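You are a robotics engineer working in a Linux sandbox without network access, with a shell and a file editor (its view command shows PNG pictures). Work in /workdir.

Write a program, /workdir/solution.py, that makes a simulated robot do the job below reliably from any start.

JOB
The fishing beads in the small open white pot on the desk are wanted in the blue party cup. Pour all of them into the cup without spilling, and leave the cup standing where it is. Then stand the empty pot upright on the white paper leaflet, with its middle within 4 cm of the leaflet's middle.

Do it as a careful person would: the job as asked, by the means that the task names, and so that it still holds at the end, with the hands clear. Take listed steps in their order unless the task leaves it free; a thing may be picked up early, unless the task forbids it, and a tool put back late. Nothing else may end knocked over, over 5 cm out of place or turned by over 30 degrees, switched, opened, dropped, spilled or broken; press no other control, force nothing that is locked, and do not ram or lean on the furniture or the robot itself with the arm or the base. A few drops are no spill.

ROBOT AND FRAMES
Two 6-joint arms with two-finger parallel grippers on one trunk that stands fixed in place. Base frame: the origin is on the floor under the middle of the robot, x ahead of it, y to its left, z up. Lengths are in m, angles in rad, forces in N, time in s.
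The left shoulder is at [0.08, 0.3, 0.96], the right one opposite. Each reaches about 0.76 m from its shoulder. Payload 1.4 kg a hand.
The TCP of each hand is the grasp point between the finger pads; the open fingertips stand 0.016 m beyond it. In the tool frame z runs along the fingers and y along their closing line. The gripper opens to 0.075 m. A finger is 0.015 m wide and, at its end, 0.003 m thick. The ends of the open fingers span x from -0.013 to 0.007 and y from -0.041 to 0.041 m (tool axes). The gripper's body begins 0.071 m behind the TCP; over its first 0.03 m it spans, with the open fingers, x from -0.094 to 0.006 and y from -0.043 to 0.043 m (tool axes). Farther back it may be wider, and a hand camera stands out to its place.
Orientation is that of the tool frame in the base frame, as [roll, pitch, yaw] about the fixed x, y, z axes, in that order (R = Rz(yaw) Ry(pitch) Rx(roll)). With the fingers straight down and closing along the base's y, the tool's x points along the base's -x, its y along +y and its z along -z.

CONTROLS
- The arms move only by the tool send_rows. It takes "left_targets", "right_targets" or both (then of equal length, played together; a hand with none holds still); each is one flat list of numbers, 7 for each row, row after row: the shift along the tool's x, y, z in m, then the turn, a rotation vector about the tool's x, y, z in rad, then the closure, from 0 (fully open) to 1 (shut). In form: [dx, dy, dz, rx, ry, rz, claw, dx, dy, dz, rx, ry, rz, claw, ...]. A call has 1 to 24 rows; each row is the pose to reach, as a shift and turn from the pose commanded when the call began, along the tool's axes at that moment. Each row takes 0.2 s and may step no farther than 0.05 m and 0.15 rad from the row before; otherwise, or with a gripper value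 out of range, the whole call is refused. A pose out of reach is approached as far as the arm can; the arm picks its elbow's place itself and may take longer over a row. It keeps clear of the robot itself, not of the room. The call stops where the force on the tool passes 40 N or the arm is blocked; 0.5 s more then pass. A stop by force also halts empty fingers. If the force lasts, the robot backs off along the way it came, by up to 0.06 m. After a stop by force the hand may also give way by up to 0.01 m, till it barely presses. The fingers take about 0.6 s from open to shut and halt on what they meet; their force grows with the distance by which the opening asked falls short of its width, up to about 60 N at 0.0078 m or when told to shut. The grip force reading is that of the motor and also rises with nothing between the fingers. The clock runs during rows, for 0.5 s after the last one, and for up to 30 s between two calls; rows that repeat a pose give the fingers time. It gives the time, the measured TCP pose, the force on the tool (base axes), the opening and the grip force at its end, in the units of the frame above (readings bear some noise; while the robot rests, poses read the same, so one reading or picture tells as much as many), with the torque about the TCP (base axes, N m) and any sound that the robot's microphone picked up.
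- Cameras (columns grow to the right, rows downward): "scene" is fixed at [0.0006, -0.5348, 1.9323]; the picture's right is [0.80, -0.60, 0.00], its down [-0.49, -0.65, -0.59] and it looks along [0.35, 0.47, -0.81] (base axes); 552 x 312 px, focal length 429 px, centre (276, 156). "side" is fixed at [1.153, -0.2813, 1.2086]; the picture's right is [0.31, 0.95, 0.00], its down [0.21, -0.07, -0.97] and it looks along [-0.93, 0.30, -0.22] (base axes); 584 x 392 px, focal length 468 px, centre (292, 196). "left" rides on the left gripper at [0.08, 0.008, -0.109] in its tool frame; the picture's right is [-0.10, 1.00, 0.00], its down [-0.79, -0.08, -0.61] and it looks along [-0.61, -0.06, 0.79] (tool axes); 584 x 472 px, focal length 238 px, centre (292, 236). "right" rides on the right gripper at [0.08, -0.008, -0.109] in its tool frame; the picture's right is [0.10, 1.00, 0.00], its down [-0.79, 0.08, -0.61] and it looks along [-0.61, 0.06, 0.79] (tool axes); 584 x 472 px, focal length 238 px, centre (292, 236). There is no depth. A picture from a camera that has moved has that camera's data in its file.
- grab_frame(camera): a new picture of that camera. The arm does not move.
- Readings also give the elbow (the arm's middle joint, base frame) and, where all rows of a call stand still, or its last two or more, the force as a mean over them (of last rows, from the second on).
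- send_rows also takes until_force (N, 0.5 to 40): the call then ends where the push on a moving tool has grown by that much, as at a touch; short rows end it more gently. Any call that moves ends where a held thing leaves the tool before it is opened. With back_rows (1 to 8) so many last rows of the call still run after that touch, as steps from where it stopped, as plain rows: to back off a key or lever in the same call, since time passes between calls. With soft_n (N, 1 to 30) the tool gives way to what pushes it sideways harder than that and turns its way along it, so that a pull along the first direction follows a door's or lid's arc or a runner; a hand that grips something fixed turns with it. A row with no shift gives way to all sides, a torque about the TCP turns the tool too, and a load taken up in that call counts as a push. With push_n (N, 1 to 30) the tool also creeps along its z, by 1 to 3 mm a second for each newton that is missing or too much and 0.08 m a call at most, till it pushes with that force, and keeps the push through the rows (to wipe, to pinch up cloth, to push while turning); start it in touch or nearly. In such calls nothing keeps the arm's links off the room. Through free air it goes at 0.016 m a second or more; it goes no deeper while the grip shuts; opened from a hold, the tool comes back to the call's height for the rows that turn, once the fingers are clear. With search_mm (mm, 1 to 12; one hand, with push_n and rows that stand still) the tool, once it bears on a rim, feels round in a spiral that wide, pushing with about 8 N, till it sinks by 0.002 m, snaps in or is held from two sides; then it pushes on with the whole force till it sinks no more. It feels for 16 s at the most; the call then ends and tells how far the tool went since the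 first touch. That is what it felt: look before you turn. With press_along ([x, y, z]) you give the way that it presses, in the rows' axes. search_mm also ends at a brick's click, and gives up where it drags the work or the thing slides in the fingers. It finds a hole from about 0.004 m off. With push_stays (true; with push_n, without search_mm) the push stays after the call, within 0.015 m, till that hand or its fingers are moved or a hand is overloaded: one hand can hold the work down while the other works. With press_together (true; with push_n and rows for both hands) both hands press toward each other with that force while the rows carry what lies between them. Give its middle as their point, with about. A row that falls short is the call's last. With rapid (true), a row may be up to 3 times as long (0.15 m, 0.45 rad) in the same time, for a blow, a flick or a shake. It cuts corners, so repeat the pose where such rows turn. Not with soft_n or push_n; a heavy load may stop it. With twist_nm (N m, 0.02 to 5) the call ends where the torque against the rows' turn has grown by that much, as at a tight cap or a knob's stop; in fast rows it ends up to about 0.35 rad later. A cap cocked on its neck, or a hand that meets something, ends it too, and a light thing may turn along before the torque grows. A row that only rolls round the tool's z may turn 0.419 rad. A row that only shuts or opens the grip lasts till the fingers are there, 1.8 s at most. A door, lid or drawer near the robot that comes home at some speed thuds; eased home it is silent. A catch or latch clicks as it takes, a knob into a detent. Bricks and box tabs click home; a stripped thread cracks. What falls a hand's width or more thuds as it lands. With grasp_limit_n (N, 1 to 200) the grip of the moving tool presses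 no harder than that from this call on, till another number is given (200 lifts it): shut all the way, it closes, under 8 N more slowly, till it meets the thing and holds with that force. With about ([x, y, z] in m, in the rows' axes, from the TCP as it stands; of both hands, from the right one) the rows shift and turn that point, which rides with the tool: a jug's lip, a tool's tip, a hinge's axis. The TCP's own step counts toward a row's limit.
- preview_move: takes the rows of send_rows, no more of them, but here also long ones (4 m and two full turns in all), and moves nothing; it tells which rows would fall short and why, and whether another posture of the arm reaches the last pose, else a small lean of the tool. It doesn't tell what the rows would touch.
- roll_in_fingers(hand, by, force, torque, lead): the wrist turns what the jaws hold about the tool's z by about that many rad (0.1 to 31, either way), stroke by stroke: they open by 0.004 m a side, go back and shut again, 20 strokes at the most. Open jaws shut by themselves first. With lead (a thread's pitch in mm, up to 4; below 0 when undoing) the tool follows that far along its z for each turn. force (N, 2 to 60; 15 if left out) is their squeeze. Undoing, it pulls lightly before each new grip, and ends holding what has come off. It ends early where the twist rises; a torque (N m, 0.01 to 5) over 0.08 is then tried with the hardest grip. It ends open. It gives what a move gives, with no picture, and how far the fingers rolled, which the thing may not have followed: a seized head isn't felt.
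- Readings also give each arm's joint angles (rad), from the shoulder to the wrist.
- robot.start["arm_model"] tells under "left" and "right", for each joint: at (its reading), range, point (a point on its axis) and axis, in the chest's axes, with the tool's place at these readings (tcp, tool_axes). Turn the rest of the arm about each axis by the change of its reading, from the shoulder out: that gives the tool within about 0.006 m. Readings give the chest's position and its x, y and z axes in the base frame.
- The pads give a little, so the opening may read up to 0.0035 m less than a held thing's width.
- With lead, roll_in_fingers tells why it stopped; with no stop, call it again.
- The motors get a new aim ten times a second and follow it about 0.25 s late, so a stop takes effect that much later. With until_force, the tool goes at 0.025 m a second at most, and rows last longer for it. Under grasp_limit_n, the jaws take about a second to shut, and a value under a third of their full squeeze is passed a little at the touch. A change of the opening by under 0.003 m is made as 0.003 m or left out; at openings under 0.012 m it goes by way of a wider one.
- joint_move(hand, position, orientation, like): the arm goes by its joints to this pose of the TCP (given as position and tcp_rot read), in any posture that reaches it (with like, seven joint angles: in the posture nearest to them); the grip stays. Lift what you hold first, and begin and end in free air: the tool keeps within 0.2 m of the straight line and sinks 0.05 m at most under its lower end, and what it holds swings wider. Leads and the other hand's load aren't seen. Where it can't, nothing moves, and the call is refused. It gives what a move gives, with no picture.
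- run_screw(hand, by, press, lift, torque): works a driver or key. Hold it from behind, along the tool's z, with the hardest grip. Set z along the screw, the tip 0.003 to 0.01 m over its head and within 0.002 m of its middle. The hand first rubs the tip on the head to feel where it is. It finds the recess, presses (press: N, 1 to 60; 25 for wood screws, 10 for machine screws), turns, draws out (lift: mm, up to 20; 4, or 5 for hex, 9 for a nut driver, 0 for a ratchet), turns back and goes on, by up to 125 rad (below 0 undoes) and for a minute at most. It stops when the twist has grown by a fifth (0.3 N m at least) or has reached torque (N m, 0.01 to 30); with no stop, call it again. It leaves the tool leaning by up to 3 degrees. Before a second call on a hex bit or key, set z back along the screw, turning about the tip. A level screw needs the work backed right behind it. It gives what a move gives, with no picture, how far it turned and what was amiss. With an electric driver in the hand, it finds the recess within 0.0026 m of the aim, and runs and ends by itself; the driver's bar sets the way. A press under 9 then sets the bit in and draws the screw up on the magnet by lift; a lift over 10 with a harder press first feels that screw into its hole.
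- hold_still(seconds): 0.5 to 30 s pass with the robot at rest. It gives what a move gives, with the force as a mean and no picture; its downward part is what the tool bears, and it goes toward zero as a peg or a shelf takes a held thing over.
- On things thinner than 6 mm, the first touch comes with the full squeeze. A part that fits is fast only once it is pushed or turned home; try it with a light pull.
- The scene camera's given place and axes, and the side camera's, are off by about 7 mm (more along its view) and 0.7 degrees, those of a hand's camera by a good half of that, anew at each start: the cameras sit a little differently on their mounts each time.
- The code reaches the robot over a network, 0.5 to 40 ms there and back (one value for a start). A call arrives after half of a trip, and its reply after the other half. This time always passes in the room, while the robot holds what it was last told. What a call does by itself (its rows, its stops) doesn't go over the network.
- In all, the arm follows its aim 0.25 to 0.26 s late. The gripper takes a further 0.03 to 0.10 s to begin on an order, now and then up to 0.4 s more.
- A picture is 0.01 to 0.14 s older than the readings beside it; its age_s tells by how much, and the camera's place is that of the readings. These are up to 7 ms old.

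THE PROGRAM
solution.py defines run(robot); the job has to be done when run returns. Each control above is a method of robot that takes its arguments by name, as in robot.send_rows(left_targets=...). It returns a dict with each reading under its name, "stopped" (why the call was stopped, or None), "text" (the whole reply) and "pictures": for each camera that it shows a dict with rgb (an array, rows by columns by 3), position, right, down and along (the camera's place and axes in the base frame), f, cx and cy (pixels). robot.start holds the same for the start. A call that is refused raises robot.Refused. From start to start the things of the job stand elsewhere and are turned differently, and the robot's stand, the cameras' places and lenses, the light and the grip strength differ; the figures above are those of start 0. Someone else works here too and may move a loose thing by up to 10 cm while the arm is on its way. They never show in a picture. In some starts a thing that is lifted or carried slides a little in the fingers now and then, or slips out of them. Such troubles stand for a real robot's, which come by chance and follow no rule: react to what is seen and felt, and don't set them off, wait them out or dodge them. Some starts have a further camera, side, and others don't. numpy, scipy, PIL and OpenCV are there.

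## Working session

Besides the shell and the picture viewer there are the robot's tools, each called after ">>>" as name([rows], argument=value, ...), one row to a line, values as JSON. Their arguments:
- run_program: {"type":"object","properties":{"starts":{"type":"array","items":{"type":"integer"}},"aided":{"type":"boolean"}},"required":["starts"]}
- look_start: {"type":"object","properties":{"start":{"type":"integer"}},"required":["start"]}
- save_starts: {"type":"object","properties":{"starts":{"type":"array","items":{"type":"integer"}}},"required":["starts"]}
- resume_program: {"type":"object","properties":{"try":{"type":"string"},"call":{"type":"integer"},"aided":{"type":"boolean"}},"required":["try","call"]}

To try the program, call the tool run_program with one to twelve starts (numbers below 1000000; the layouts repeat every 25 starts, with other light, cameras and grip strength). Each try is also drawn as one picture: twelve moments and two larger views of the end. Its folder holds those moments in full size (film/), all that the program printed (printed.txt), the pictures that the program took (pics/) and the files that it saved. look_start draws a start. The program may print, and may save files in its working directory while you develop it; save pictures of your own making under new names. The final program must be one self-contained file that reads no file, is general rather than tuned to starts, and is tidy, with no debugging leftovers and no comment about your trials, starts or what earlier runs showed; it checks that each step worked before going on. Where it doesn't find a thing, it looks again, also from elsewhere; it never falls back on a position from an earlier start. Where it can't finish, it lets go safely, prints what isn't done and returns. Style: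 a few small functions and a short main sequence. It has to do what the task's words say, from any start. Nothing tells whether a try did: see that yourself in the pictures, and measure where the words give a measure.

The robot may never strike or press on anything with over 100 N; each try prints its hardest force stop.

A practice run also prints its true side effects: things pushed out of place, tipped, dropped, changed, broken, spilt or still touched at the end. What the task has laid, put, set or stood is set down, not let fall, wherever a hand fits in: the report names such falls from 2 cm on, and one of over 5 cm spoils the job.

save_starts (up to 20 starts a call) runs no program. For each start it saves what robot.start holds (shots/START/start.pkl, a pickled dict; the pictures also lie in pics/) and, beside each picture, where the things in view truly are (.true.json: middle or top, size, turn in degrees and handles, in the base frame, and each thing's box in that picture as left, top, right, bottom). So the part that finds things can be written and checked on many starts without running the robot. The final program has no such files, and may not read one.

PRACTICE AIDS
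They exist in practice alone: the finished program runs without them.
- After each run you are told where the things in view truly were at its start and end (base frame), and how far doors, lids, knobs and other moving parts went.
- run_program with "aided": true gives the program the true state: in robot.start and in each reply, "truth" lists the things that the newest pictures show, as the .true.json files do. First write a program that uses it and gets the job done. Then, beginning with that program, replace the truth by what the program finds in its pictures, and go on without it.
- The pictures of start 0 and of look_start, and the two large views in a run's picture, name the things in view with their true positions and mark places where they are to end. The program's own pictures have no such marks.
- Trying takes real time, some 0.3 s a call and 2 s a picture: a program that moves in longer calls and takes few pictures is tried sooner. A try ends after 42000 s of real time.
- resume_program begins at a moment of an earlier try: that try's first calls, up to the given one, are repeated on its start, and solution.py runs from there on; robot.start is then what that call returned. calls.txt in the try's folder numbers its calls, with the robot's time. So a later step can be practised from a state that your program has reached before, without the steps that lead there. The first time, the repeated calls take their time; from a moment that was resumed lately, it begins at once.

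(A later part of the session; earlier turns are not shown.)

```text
truly, parts that move: humidity dial turns from 0 (shut) to 180 (open) degrees: 0 at the start, 0 to 0 on the way, 0 at the end; clear swivel box lid turns from 0 (shut) to 110 (open) degrees: -0 at the start, -0 to -0 on the way, -0 at the end; control key slides from 0 (shut) to 3 (open) mm: -0 at the start, -0 to -0 on the way, -0 at the end; black reel case lid turns from 0 (shut) to 110 (open) degrees: -0 at the start, -0 to -0 on the way, -0 at the end; alt key slides from 0 (shut) to 3 (open) mm: -0 at the start, -0 to -0 on the way, -0 at the end; left shift key slides from 0 (shut) to 3 (open) mm: -0 at the start, -0 to -0 on the way, -0 at the end; z key slides from 0 (shut) to 3 (open) mm: -0 at the start, -0 to -0 on the way, -0 at the end; caps key slides from 0 (shut) to 3 (open) mm: -0 at the start, -0 to -0 on the way, -0 at the end
Done.

start 207: the program ran to its end; ended at 99 s after 72 calls; force stops 0; side effects: none; picture: runs/013_start207/film.png
truly, at the start (base frame, m): bead pot middle [0.419, -0.031, 0.79], turned -123.0 degrees; blue party cup middle [0.613, -0.037, 0.822], turned 30.0 degrees; reel leaflet middle [0.541, 0.081, 0.761], turned -45.0 degrees; humidity dial middle [0.359, 0.433, 0.798], turned to 0.0 degrees (shut 0.0, open 180.0); tan stone middle [0.639, -0.152, 0.778], turned -25.0 degrees; silver swivel middle [0.67, 0.14, 0.813], turned -66.0 degrees; control key middle [0.684, -0.182, 0.783], slid to -0.0 (shut 0.0, open 0.003); silver swivel middle [0.688, 0.154, 0.813], turned -65.0 degrees; alt key middle [0.709, -0.207, 0.783], slid to -0.0 (shut 0.0, open 0.003); silver swivel middle [0.706, 0.171, 0.812], turned -42.0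 degrees; left shift key middle [0.701, -0.168, 0.783], slid to -0.0 (shut 0.0, open 0.003); clear swivel box lid middle [0.704, 0.146, 0.827], turned to -0.0 degrees (shut 0.0, open 110.0); clear swivel box middle [0.707, 0.149, 0.816], turned -51.0 degrees; black reel case lid middle [0.703, 0.134, 0.805], turned to -0.0 degrees (shut 0.0, open 110.0); z key middle [0.723, -0.19, 0.783], slid to -0.0 (shut 0.0, open 0.003); caps key middle [0.713, -0.151, 0.783], slid to -0.0 (shut 0.0, open 0.003)
truly, at the end (base frame, m): bead pot middle [0.543, 0.084, 0.791], turned -104.0 degrees; blue party cup middle [0.613, -0.037, 0.822], turned 30.0 degrees; reel leaflet middle [0.541, 0.081, 0.761], turned -45.0 degrees; silver swivel middle [0.67, 0.14, 0.813], turned -66.0 degrees; silver swivel middle [0.688, 0.154, 0.813], turned -65.0 degrees; humidity dial middle [0.359, 0.433, 0.798], turned to 0.0 degrees (shut 0.0, open 180.0); clear swivel box lid middle [0.704, 0.146, 0.827], turned to -0.0 degrees (shut 0.0, open 110.0); silver swivel middle [0.706, 0.171, 0.812], turned -42.0 degrees; silver swivel middle [0.719, 0.184, 0.812], turned -49.0 degrees; clear swivel box middle [0.707, 0.149, 0.816], turned -51.0 degrees; gold swivel middle [0.693, 0.111, 0.813], turned -46.0 degrees; black reel case lid middle [0.703, 0.134, 0.805], turned to -0.0 degrees (shut 0.0, open 110.0); tan stone middle [0.639, -0.152, 0.778], turned -25.0 degrees; gold swivel middle [0.713, 0.127, 0.813], turned -50.0 degrees; gold swivel middle [0.728, 0.142, 0.813], turned -54.0 degrees; black reel case middle [0.705, 0.137, 0.781], turned -41.0 degrees
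truly, parts that move: humidity dial turns from 0 (shut) to 180 (open) degrees: 0 at the start, 0 to 0 on the way, 0 at the end; control key slides from 0 (shut) to 3 (open) mm: -0 at the start, -0 to -0 on the way, -0 at the end; alt key slides from 0 (shut) to 3 (open) mm: -0 at the start, -0 to -0 on the way, -0 at the end; left shift key slides from 0 (shut) to 3 (open) mm: -0 at the start, -0 to -0 on the way, -0 at the end; clear swivel box lid turns from 0 (shut) to 110 (open) degrees: -0 at the start, -0 to -0 on the way, -0 at the end; black reel case lid turns from 0 (shut) to 110 (open) degrees: -0 at the start, -0 to -0 on the way, -0 at the end; z key slides from 0 (shut) to 3 (open) mm: -0 at the start, -0 to -0 on the way, -0 at the end; caps key slides from 0 (shut) to 3 (open) mm: -0 at the start, -0 to -0 on the way, -0 at the end
Done.

start 208: the program ran to its end; ended at 104 s after 76 calls; force stops 0; side effects: none; picture: runs/013_start208/film.png
truly, at the start (base frame, m): bead pot middle [0.468, 0.017, 0.79], turned -151.0 degrees; blue party cup middle [0.612, 0.038, 0.822], turned 29.0 degrees; reel leaflet middle [0.541, 0.152, 0.761], turned -45.0 degrees; humidity dial middle [0.359, 0.503, 0.798], turned to 0.0 degrees (shut 0.0, open 180.0); silver swivel middle [0.67, 0.211, 0.813], turned -66.0 degrees; clear swivel box lid middle [0.704, 0.217, 0.827], turned to -0.0 degrees (shut 0.0, open 110.0); clear swivel box middle [0.707, 0.22, 0.816], turned -51.0 degrees; black reel case lid middle [0.703, 0.205, 0.805], turned to -0.0 degrees (shut 0.0, open 110.0); black reel case middle [0.705, 0.207, 0.781], turned -41.0 degrees; tan stone middle [0.639, -0.082, 0.778], turned -25.0 degrees; control key middle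 [0.684, -0.112, 0.783], slid to -0.0 (shut 0.0, open 0.003); alt key middle [0.709, -0.136, 0.783], slid to -0.0 (shut 0.0, open 0.003); left shift key middle [0.701, -0.097, 0.783], slid to -0.0 (shut 0.0, open 0.003); z key middle [0.723, -0.119, 0.783], slid to -0.0 (shut 0.0, open 0.003); x key middle [0.736, -0.133, 0.783], slid to -0.0 (shut 0.0, open 0.003); caps key middle [0.713, -0.081, 0.783], slid to -0.0 (shut 0.0, open 0.003)
truly, at the end (base frame, m): bead pot middle [0.551, 0.142, 0.791], turned -145.0 degrees; blue party cup middle [0.612, 0.038, 0.822], turned 29.0 degrees; reel leaflet middle [0.541, 0.152, 0.761], turned -45.0 degrees; silver swivel middle [0.67, 0.211, 0.813], turned -66.0 degrees; silver swivel middle [0.688, 0.225, 0.813], turned -65.0 degrees; clear swivel box lid middle [0.704, 0.217, 0.827], turned to -0.0 degrees (shut 0.0, open 110.0); gold swivel middle [0.693, 0.182, 0.813], turned -46.0 degrees; silver swivel middle [0.706, 0.242, 0.812], turned -42.0 degrees; clear swivel box middle [0.707, 0.22, 0.816], turned -51.0 degrees; black reel case lid middle [0.703, 0.205, 0.805], turned to -0.0 degrees (shut 0.0, open 110.0); gold swivel middle [0.713, 0.197, 0.813], turned -50.0 degrees; silver swivel middle [0.719, 0.255, 0.812], turned -49.0 degrees; gold swivel middle [0.728, 0.212, 0.813], turned -54.0 degrees; black reel case middle [0.705, 0.207, 0.781], turned -41.0 degrees; gold swivel middle [0.746, 0.224, 0.812], turned -57.0 degrees; humidity dial middle [0.359, 0.503, 0.798], turned to 0.0 degrees (shut 0.0, open 180.0)
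truly, parts that move: humidity dial turns from 0 (shut) to 180 (open) degrees: 0 at the start, 0 to 0 on the way, 0 at the end; clear swivel box lid turns from 0 (shut) to 110 (open) degrees: -0 at the start, -0 to -0 on the way, -0 at the end; black reel case lid turns from 0 (shut) to 110 (open) degrees: -0 at the start, -0 to -0 on the way, -0 at the end; control key slides from 0 (shut) to 3 (open) mm: -0 at the start, -0 to -0 on the way, -0 at the end; alt key slides from 0 (shut) to 3 (open) mm: -0 at the start, -0 to -0 on the way, -0 at the end; left shift key slides from 0 (shut) to 3 (open) mm: -0 at the start, -0 to -0 on the way, -0 at the end; z key slides from 0 (shut) to 3 (open) mm: -0 at the start, -0 to -0 on the way, -0 at the end; x key slides from 0 (shut) to 3 (open) mm: -0 at the start, -0 to -0 on the way, -0 at the end
Done.

start 209: the program ran to its end; ended at 97 s after 69 calls; force stops 0; side effects: none; picture: runs/013_start209/film.png
truly, at the start (base frame, m): bead pot middle [0.433, -0.048, 0.79], turned -104.0 degrees; blue party cup middle [0.603, -0.029, 0.822], turned -136.0 degrees; reel leaflet middle [0.541, 0.081, 0.761], turned -45.0 degrees; humidity dial middle [0.359, 0.433, 0.798], turned to 0.0 degrees (shut 0.0, open 180.0); tan stone middle [0.639, -0.152, 0.778], turned -25.0 degrees; control key middle [0.684, -0.182, 0.783], slid to -0.0 (shut 0.0, open 0.003); alt key middle [0.709, -0.207, 0.783], slid to -0.0 (shut 0.0, open 0.003); left shift key middle [0.701, -0.168, 0.783], slid to -0.0 (shut 0.0, open 0.003); clear swivel box lid middle [0.704, 0.146, 0.827], turned to -0.0 degrees (shut 0.0, open 110.0); clear swivel box middle [0.707, 0.149, 0.816], turned -51.0 degrees; black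 reel case lid middle [0.703, 0.134, 0.805], turned to -0.0 degrees (shut 0.0, open 110.0); caps key middle [0.713, -0.151, 0.783], slid to -0.0 (shut 0.0, open 0.003); x key middle [0.736, -0.203, 0.783], slid to -0.0 (shut 0.0, open 0.003); dehumidifier power button middle [0.19, 0.588, 0.796], slid to -0.0 (shut 0.0, open 0.003); black reel case middle [0.705, 0.137, 0.781], turned -41.0 degrees; c key middle [0.75, -0.217, 0.783], slid to -0.0 (shut 0.0, open 0.003)
truly, at the end (base frame, m): bead pot middle [0.542, 0.091, 0.791], turned -86.0 degrees; blue party cup middle [0.603, -0.029, 0.822], turned -136.0 degrees; reel leaflet middle [0.541, 0.081, 0.761], turned -45.0 degrees; silver swivel middle [0.67, 0.14, 0.813], turned -66.0 degrees; humidity dial middle [0.359, 0.433, 0.798], turned to 0.0 degrees (shut 0.0, open 180.0); silver swivel middle [0.688, 0.154, 0.813], turned -65.0 degrees; clear swivel box lid middle [0.704, 0.146, 0.827], turned to -0.0 degrees (shut 0.0, open 110.0); silver swivel middle [0.706, 0.171, 0.812], turned -42.0 degrees; silver swivel middle [0.719, 0.184, 0.812], turned -49.0 degrees; clear swivel box middle [0.707, 0.149, 0.816], turned -51.0 degrees; gold swivel middle [0.693, 0.111, 0.813], turned -46.0 degrees; black reel case lid middle [0.703, 0.134, 0.805], turned to -0.0 degrees (shut 0.0, open 110.0); gold swivel middle [0.713, 0.127, 0.813], turned -50.0 degrees; gold swivel middle [0.728, 0.142, 0.813], turned -54.0 degrees; black reel case middle [0.705, 0.137, 0.781], turned -41.0 degrees; control key middle [0.684, -0.182, 0.783], slid to -0.0 (shut 0.0, open 0.003)
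truly, parts that move: humidity dial turns from 0 (shut) to 180 (open) degrees: 0 at the start, 0 to 0 on the way, 0 at the end; control key slides from 0 (shut) to 3 (open) mm: -0 at the start, -0 to -0 on the way, -0 at the end; alt key slides from 0 (shut) to 3 (open) mm: -0 at the start, -0 to -0 on the way, -0 at the end; left shift key slides from 0 (shut) to 3 (open) mm: -0 at the start, -0 to -0 on the way, -0 at the end; clear swivel box lid turns from 0 (shut) to 110 (open) degrees: -0 at the start, -0 to -0 on the way, -0 at the end; black reel case lid turns from 0 (shut) to 110 (open) degrees: -0 at the start, -0 to -0 on the way, -0 at the end; caps key slides from 0 (shut) to 3 (open) mm: -0 at the start, -0 to -0 on the way, -0 at the end; x key slides from 0 (shut) to 3 (open) mm: -0 at the start, -0 to -0 on the way, -0 at the end
Done.

start 210: the program ran to its end; ended at 98 s after 71 calls; force stops 0; side effects: none; picture: runs/013_start210/film.png
truly, at the start (base frame, m): bead pot middle [0.399, -0.01, 0.79], turned -129.0 degrees; blue party cup middle [0.525, -0.041, 0.822], turned 137.0 degrees; reel leaflet middle [0.506, 0.117, 0.761], turned -45.0 degrees; humidity dial middle [0.324, 0.468, 0.798], turned to 0.0 degrees (shut 0.0, open 180.0); tan stone middle [0.603, -0.117, 0.778], turned -25.0 degrees; clear swivel box lid middle [0.669, 0.182, 0.827], turned to -0.0 degrees (shut 0.0, open 110.0); clear swivel box middle [0.672, 0.184, 0.816], turned -51.0 degrees; black reel case lid middle [0.668, 0.17, 0.805], turned to -0.0 degrees (shut 0.0, open 110.0); alt key middle [0.674, -0.172, 0.783], slid to -0.0 (shut 0.0, open 0.003); black reel case middle [0.67, 0.172, 0.781], turned -41.0 degrees; left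 shift key middle [0.665, -0.132, 0.783], slid to -0.0 (shut 0.0, open 0.003); z key middle [0.687, -0.154, 0.783], slid to -0.0 (shut 0.0, open 0.003); x key middle [0.701, -0.168, 0.783], slid to -0.0 (shut 0.0, open 0.003); caps key middle [0.677, -0.116, 0.783], slid to -0.0 (shut 0.0, open 0.003); c key middle [0.715, -0.182, 0.783], slid to -0.0 (shut 0.0, open 0.003); space key middle [0.732, -0.23, 0.783], slid to -0.0 (shut 0.0, open 0.003)
truly, at the end (base frame, m): bead pot middle [0.506, 0.116, 0.791], turned -109.0 degrees; blue party cup middle [0.525, -0.041, 0.822], turned 137.0 degrees; reel leaflet middle [0.506, 0.117, 0.761], turned -45.0 degrees; silver swivel middle [0.635, 0.175, 0.813], turned -66.0 degrees; silver swivel middle [0.653, 0.19, 0.813], turned -65.0 degrees; clear swivel box lid middle [0.669, 0.182, 0.827], turned to -0.0 degrees (shut 0.0, open 110.0); silver swivel middle [0.67, 0.206, 0.812], turned -42.0 degrees; clear swivel box middle [0.672, 0.184, 0.816], turned -51.0 degrees; gold swivel middle [0.658, 0.146, 0.813], turned -46.0 degrees; silver swivel middle [0.684, 0.219, 0.812], turned -49.0 degrees; black reel case lid middle [0.668, 0.17, 0.805], turned to -0.0 degrees (shut 0.0, open 110.0); gold swivel middle [0.678, 0.162, 0.813], turned -50.0 degrees; gold swivel middle [0.693, 0.177, 0.813], turned -54.0 degrees; black reel case middle [0.67, 0.172, 0.781], turned -41.0 degrees; gold swivel middle [0.711, 0.189, 0.812], turned -57.0 degrees; tan stone middle [0.603, -0.117, 0.778], turned -25.0 degrees
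truly, parts that move: humidity dial turns from 0 (shut) to 180 (open) degrees: 0 at the start, 0 to 0 on the way, 0 at the end; clear swivel box lid turns from 0 (shut) to 110 (open) degrees: -0 at the start, -0 to -0 on the way, -0 at the end; black reel case lid turns from 0 (shut) to 110 (open) degrees: -0 at the start, -0 to -0 on the way, -0 at the end; alt key slides from 0 (shut) to 3 (open) mm: -0 at the start, -0 to -0 on the way, -0 at the end; left shift key slides from 0 (shut) to 3 (open) mm: -0 at the start, -0 to -0 on the way, -0 at the end; z key slides from 0 (shut) to 3 (open) mm: -0 at the start, -0 to -0 on the way, -0 at the end; x key slides from 0 (shut) to 3 (open) mm: -0 at the start, -0 to -0 on the way, -0 at the end; caps key slides from 0 (shut) to 3 (open) mm: -0 at the start, -0 to -0 on the way, -0 at the end
Done.

start 211: the program ran to its end; ended at 104 s after 68 calls; force stops 0; side effects: none; picture: runs/013_start211/film.png
truly, at the start (base frame, m): bead pot middle [0.397, -0.002, 0.79], turned -17.0 degrees; blue party cup middle [0.593, -0.062, 0.822], turned -48.0 degrees; reel leaflet middle [0.541, 0.081, 0.761], turned -45.0 degrees; humidity dial middle [0.359, 0.433, 0.798], turned to 0.0 degrees (shut 0.0, open 180.0); tan stone middle [0.639, -0.152, 0.778], turned -25.0 degrees; silver swivel middle [0.67, 0.14, 0.813], turned -66.0 degrees; control key middle [0.684, -0.182, 0.783], slid to -0.0 (shut 0.0, open 0.003); alt key middle [0.709, -0.207, 0.783], slid to -0.0 (shut 0.0, open 0.003); clear swivel box lid middle [0.704, 0.146, 0.827], turned to -0.0 degrees (shut 0.0, open 110.0); left shift key middle [0.701, -0.168, 0.783], slid to -0.0 (shut 0.0, open 0.003); silver swivel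 middle [0.719, 0.184, 0.812], turned -49.0 degrees; clear swivel box middle [0.707, 0.149, 0.816], turned -51.0 degrees; black reel case lid middle [0.703, 0.134, 0.805], turned to -0.0 degrees (shut 0.0, open 110.0); z key middle [0.723, -0.19, 0.783], slid to -0.0 (shut 0.0, open 0.003); caps key middle [0.713, -0.151, 0.783], slid to -0.0 (shut 0.0, open 0.003); black reel case middle [0.705, 0.137, 0.781], turned -41.0 degrees
truly, at the end (base frame, m): bead pot middle [0.555, 0.088, 0.791], turned 2.0 degrees; blue party cup middle [0.593, -0.062, 0.822], turned -48.0 degrees; reel leaflet middle [0.541, 0.081, 0.761], turned -45.0 degrees; silver swivel middle [0.67, 0.14, 0.813], turned -66.0 degrees; silver swivel middle [0.688, 0.154, 0.813], turned -65.0 degrees; humidity dial middle [0.359, 0.433, 0.798], turned to 0.0 degrees (shut 0.0, open 180.0); clear swivel box lid middle [0.704, 0.146, 0.827], turned to -0.0 degrees (shut 0.0, open 110.0); silver swivel middle [0.706, 0.171, 0.812], turned -42.0 degrees; silver swivel middle [0.719, 0.184, 0.812], turned -49.0 degrees; clear swivel box middle [0.707, 0.149, 0.816], turned -51.0 degrees; gold swivel middle [0.693, 0.111, 0.813], turned -46.0 degrees; black reel case lid middle [0.703, 0.134, 0.805], turned to -0.0 degrees (shut 0.0, open 110.0); tan stone middle [0.639, -0.152, 0.778], turned -25.0 degrees; gold swivel middle [0.713, 0.127, 0.813], turned -50.0 degrees; gold swivel middle [0.728, 0.142, 0.813], turned -54.0 degrees; black reel case middle [0.705, 0.137, 0.781], turned -41.0 degrees
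truly, parts that move: humidity dial turns from 0 (shut) to 180 (open) degrees: 0 at the start, 0 to 0 on the way, 0 at the end; control key slides from 0 (shut) to 3 (open) mm: -0 at the start, -0 to -0 on the way, -0 at the end; alt key slides from 0 (shut) to 3 (open) mm: -0 at the start, -0 to -0 on the way, -0 at the end; clear swivel box lid turns from 0 (shut) to 110 (open) degrees: -0 at the start, -0 to -0 on the way, -0 at the end; left shift key slides from 0 (shut) to 3 (open) mm: -0 at the start, -0 to -0 on the way, -0 at the end; black reel case lid turns from 0 (shut) to 110 (open) degrees: -0 at the start, -0 to -0 on the way, -0 at the end; z key slides from 0 (shut) to 3 (open) mm: -0 at the start, -0 to -0 on the way, -0 at the end; caps key slides from 0 (shut) to 3 (open) mm: -0 at the start, -0 to -0 on the way, -0 at the end
Done.
```

```bash
cd /workdir && ls runs/013_start200 runs/013_start200/film runs/013_start200/pics && cat runs/013_start201/calls.txt | cut -c1-160 | head -100 && python3 - <<'E'
import numpy as np
d={200:((.538,.139),(.541,.152)),201:((.579,.049),(.576,.046)),202:((.506,.112),(.506,.117)),203:((.493,.114),(.506,.117)),204:((.548,.091),(.541,.081)),205:((.616,.091),(.612,.081)),206:((.586,.115),(.576,.117)),207:((.543,.084),(.541,.081)),208:((.551,.142),(.541,.152)),209:((.542,.091),(.541,.081)),210:((.506,.116),(.506,.117)),211:((.555,.088),(.541,.081))}
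for k,(a,b) in d.items(): print(k, round(1000*np.linalg.norm(np.subtract(a,b)),1),'mm')
E
```

```text
runs/013_start200:
calls.txt
film
film.png
pics
printed.txt
solution.py

runs/013_start200/film:
00_0s.png
01_11s.png
02_16s.png
03_28s.png
04_38s.png
05_44s.png
06_56s.png
07_61s.png
08_74s.png
09_85s.png
10_91s.png
11_102s.png

runs/013_start200/pics:
000_left.json
000_left.png
000_right.json
000_right.png
000_scene.json
000_scene.png
000_side.json
000_side.png
004_left.json
004_left.png
005_left.json
005_left.png
009_left.json
009_left.png
011_left.json
011_left.png
013_left.json
013_left.png
016_left.json
016_left.png
020_left.json
020_left.png
023_left.json
023_left.png
029_left.json
029_left.png
033_left.json
033_left.png
035_left.json
035_left.png
038_left.json
038_left.png
060_left.json
060_left.png
070_left.json
070_left.png
090_left.json
090_left.png
091_left.json
091_left.png
1 5.4 s send_rows
2 8.8 s send_rows
3 8.8 s grab_frame
4 9.5 s grab_frame
5 12.9 s send_rows
6 14.0 s send_rows
7 14.0 s grab_frame
8 15.4 s send_rows
9 15.4 s grab_frame
10 16.4 s send_rows
11 17.1 s send_rows
12 17.1 s grab_frame
13 18.1 s send_rows
14 18.8 s send_rows
15 18.9 s grab_frame
16 20.0 s send_rows
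17 20.7 s send_rows
18 21.5 s send_rows
19 21.5 s grab_frame
20 22.7 s send_rows
21 23.4 s send_rows
22 23.4 s grab_frame
23 25.7 s send_rows
24 27.3 s send_rows
25 27.4 s grab_frame
26 29.7 s send_rows
27 29.7 s grab_frame
28 32.1 s send_rows
29 34.1 s send_rows
30 34.1 s grab_frame
31 36.7 s send_rows
32 36.7 s grab_frame
33 39.0 s send_rows
34 39.7 s send_rows
35 40.4 s send_rows
36 40.5 s grab_frame
37 42.8 s send_rows
38 43.5 s send_rows
39 44.2 s send_rows
40 44.2 s grab_frame
41 46.5 s send_rows
42 48.1 s send_rows
43 48.8 s send_rows
44 50.3 s send_rows
45 52.0 s send_rows
46 52.7 s send_rows
47 54.4 s send_rows
48 56.0 s send_rows
49 57.5 s send_rows
50 59.0 s send_rows
51 60.6 s send_rows
52 62.1 s send_rows
53 64.1 s send_rows
54 65.4 s send_rows
55 66.1 s send_rows
56 66.8 s send_rows
57 68.7 s send_rows
58 68.7 s grab_frame
59 70.9 s send_rows
60 73.7 s send_rows
61 76.0 s send_rows
62 78.3 s send_rows
63 80.7 s send_rows
64 85.2 s send_rows
65 85.2 s grab_frame
66 90.7 s send_rows
67 92.4 s send_rows
68 93.4 s send_rows
69 94.3 s send_rows
70 95.2 s send_rows
71 96.2 s send_rows
72 97.1 s send_rows
73 98.0 s send_rows
74 98.9 s send_rows
75 99.9 s send_rows
76 100.8 s send_rows
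77 101.7 s send_rows
78 102.6 s send_rows
79 104.4 s send_rows
80 106.1 s send_rows
81 110.0 s send_rows
82 110.0 s grab_frame
83 110.8 s grab_frame
200 13.3 mm
201 4.2 mm
202 5.0 mm
203 13.3 mm
204 12.2 mm
205 10.8 mm
206 10.2 mm
207 3.6 mm
208 14.1 mm
209 10.0 mm
210 1.0 mm
211 15.7 mm
```

View /workdir/runs/013_start200/film.png

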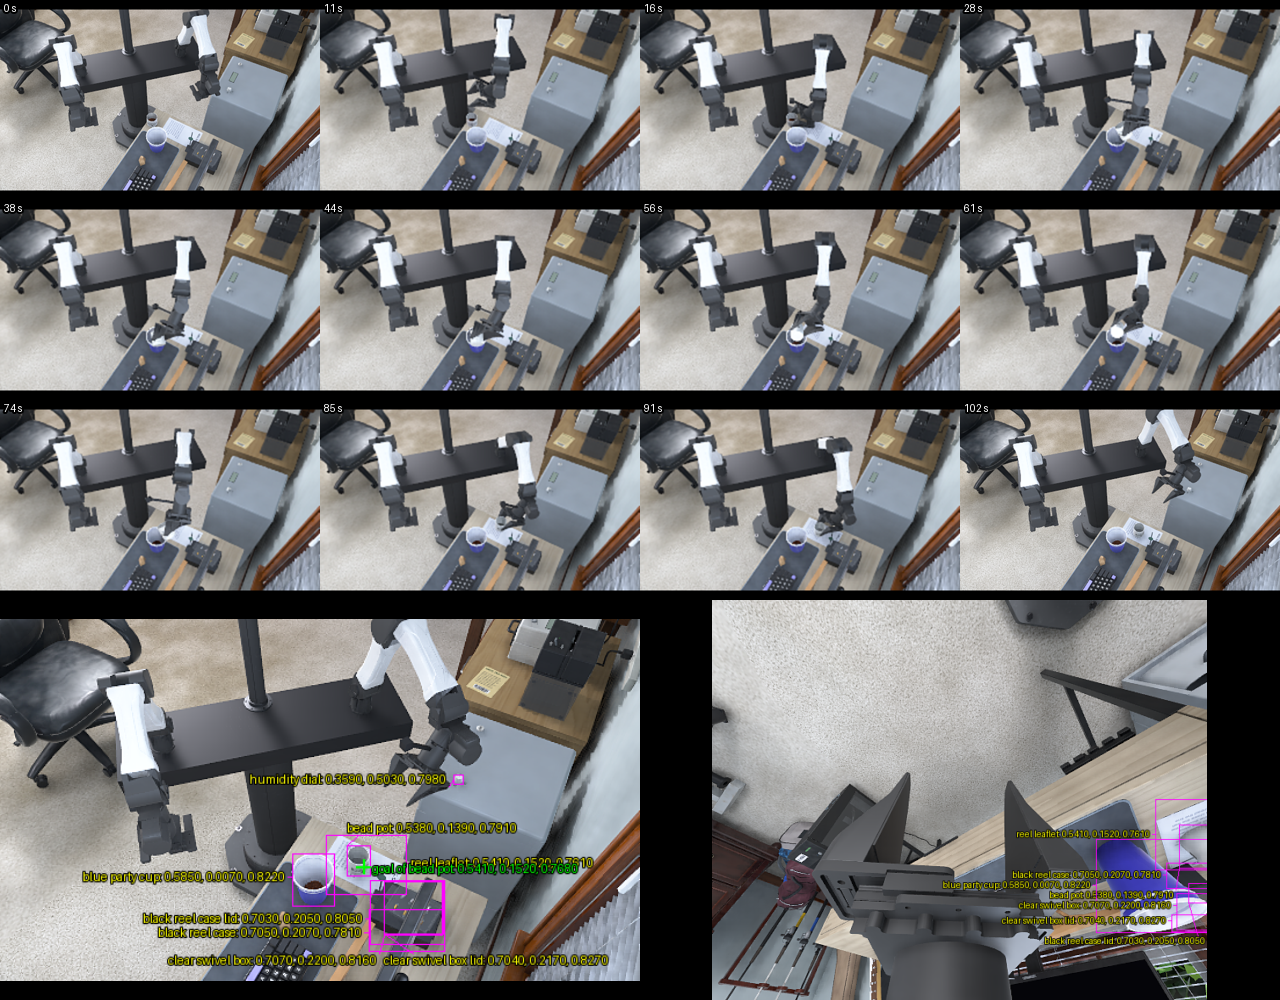

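```bash
cd /workdir && python3 - <<'E'
from PIL import Image, ImageDraw
import glob, os
starts=range(200,212)
im=Image.open(sorted(glob.glob('runs/013_start200/film/*.png'))[-1]); print(im.size)
W,H=420,300
m=Image.new('RGB',(4*W,3*H))
for i,s in enumerate(starts):
    im=Image.open(sorted(glob.glob(f'runs/013_start{s}/film/*.png'))[-1]).convert('RGB')
    w,h=im.size
    c=im.crop((int(.33*w),int(.5*h),int(.33*w)+int(.5*h*1.4),h)).resize((W,H),Image.LANCZOS)
    ImageDraw.Draw(c).text((4,4),str(s),fill=(255,0,0))
    m.paste(c,((i%4)*W,(i//4)*H))
m.save('dev/final_ends.png')
W,H=420,340
m=Image.new('RGB',(4*W,3*H)); m2=m.copy()
for i,s in enumerate(starts):
    fs=sorted(glob.glob(f'runs/013_start{s}/pics/*_left.png'))
    for mm,f in ((m,fs[-3]),(m2,fs[-1])):
        c=Image.open(f).convert('RGB').resize((W,H),Image.LANCZOS)
        ImageDraw.Draw(c).text((4,4),f'{s} {os.path.basename(f)}',fill=(255,0,0))
        mm.paste(c,((i%4)*W,(i//4)*H))
m.save('dev/final_held.png'); m2.save('dev/final_last.png')
E
cat runs/013_start2*/printed.txt | sort | uniq -c
```

```text
(640, 400)
     12 Done.
```

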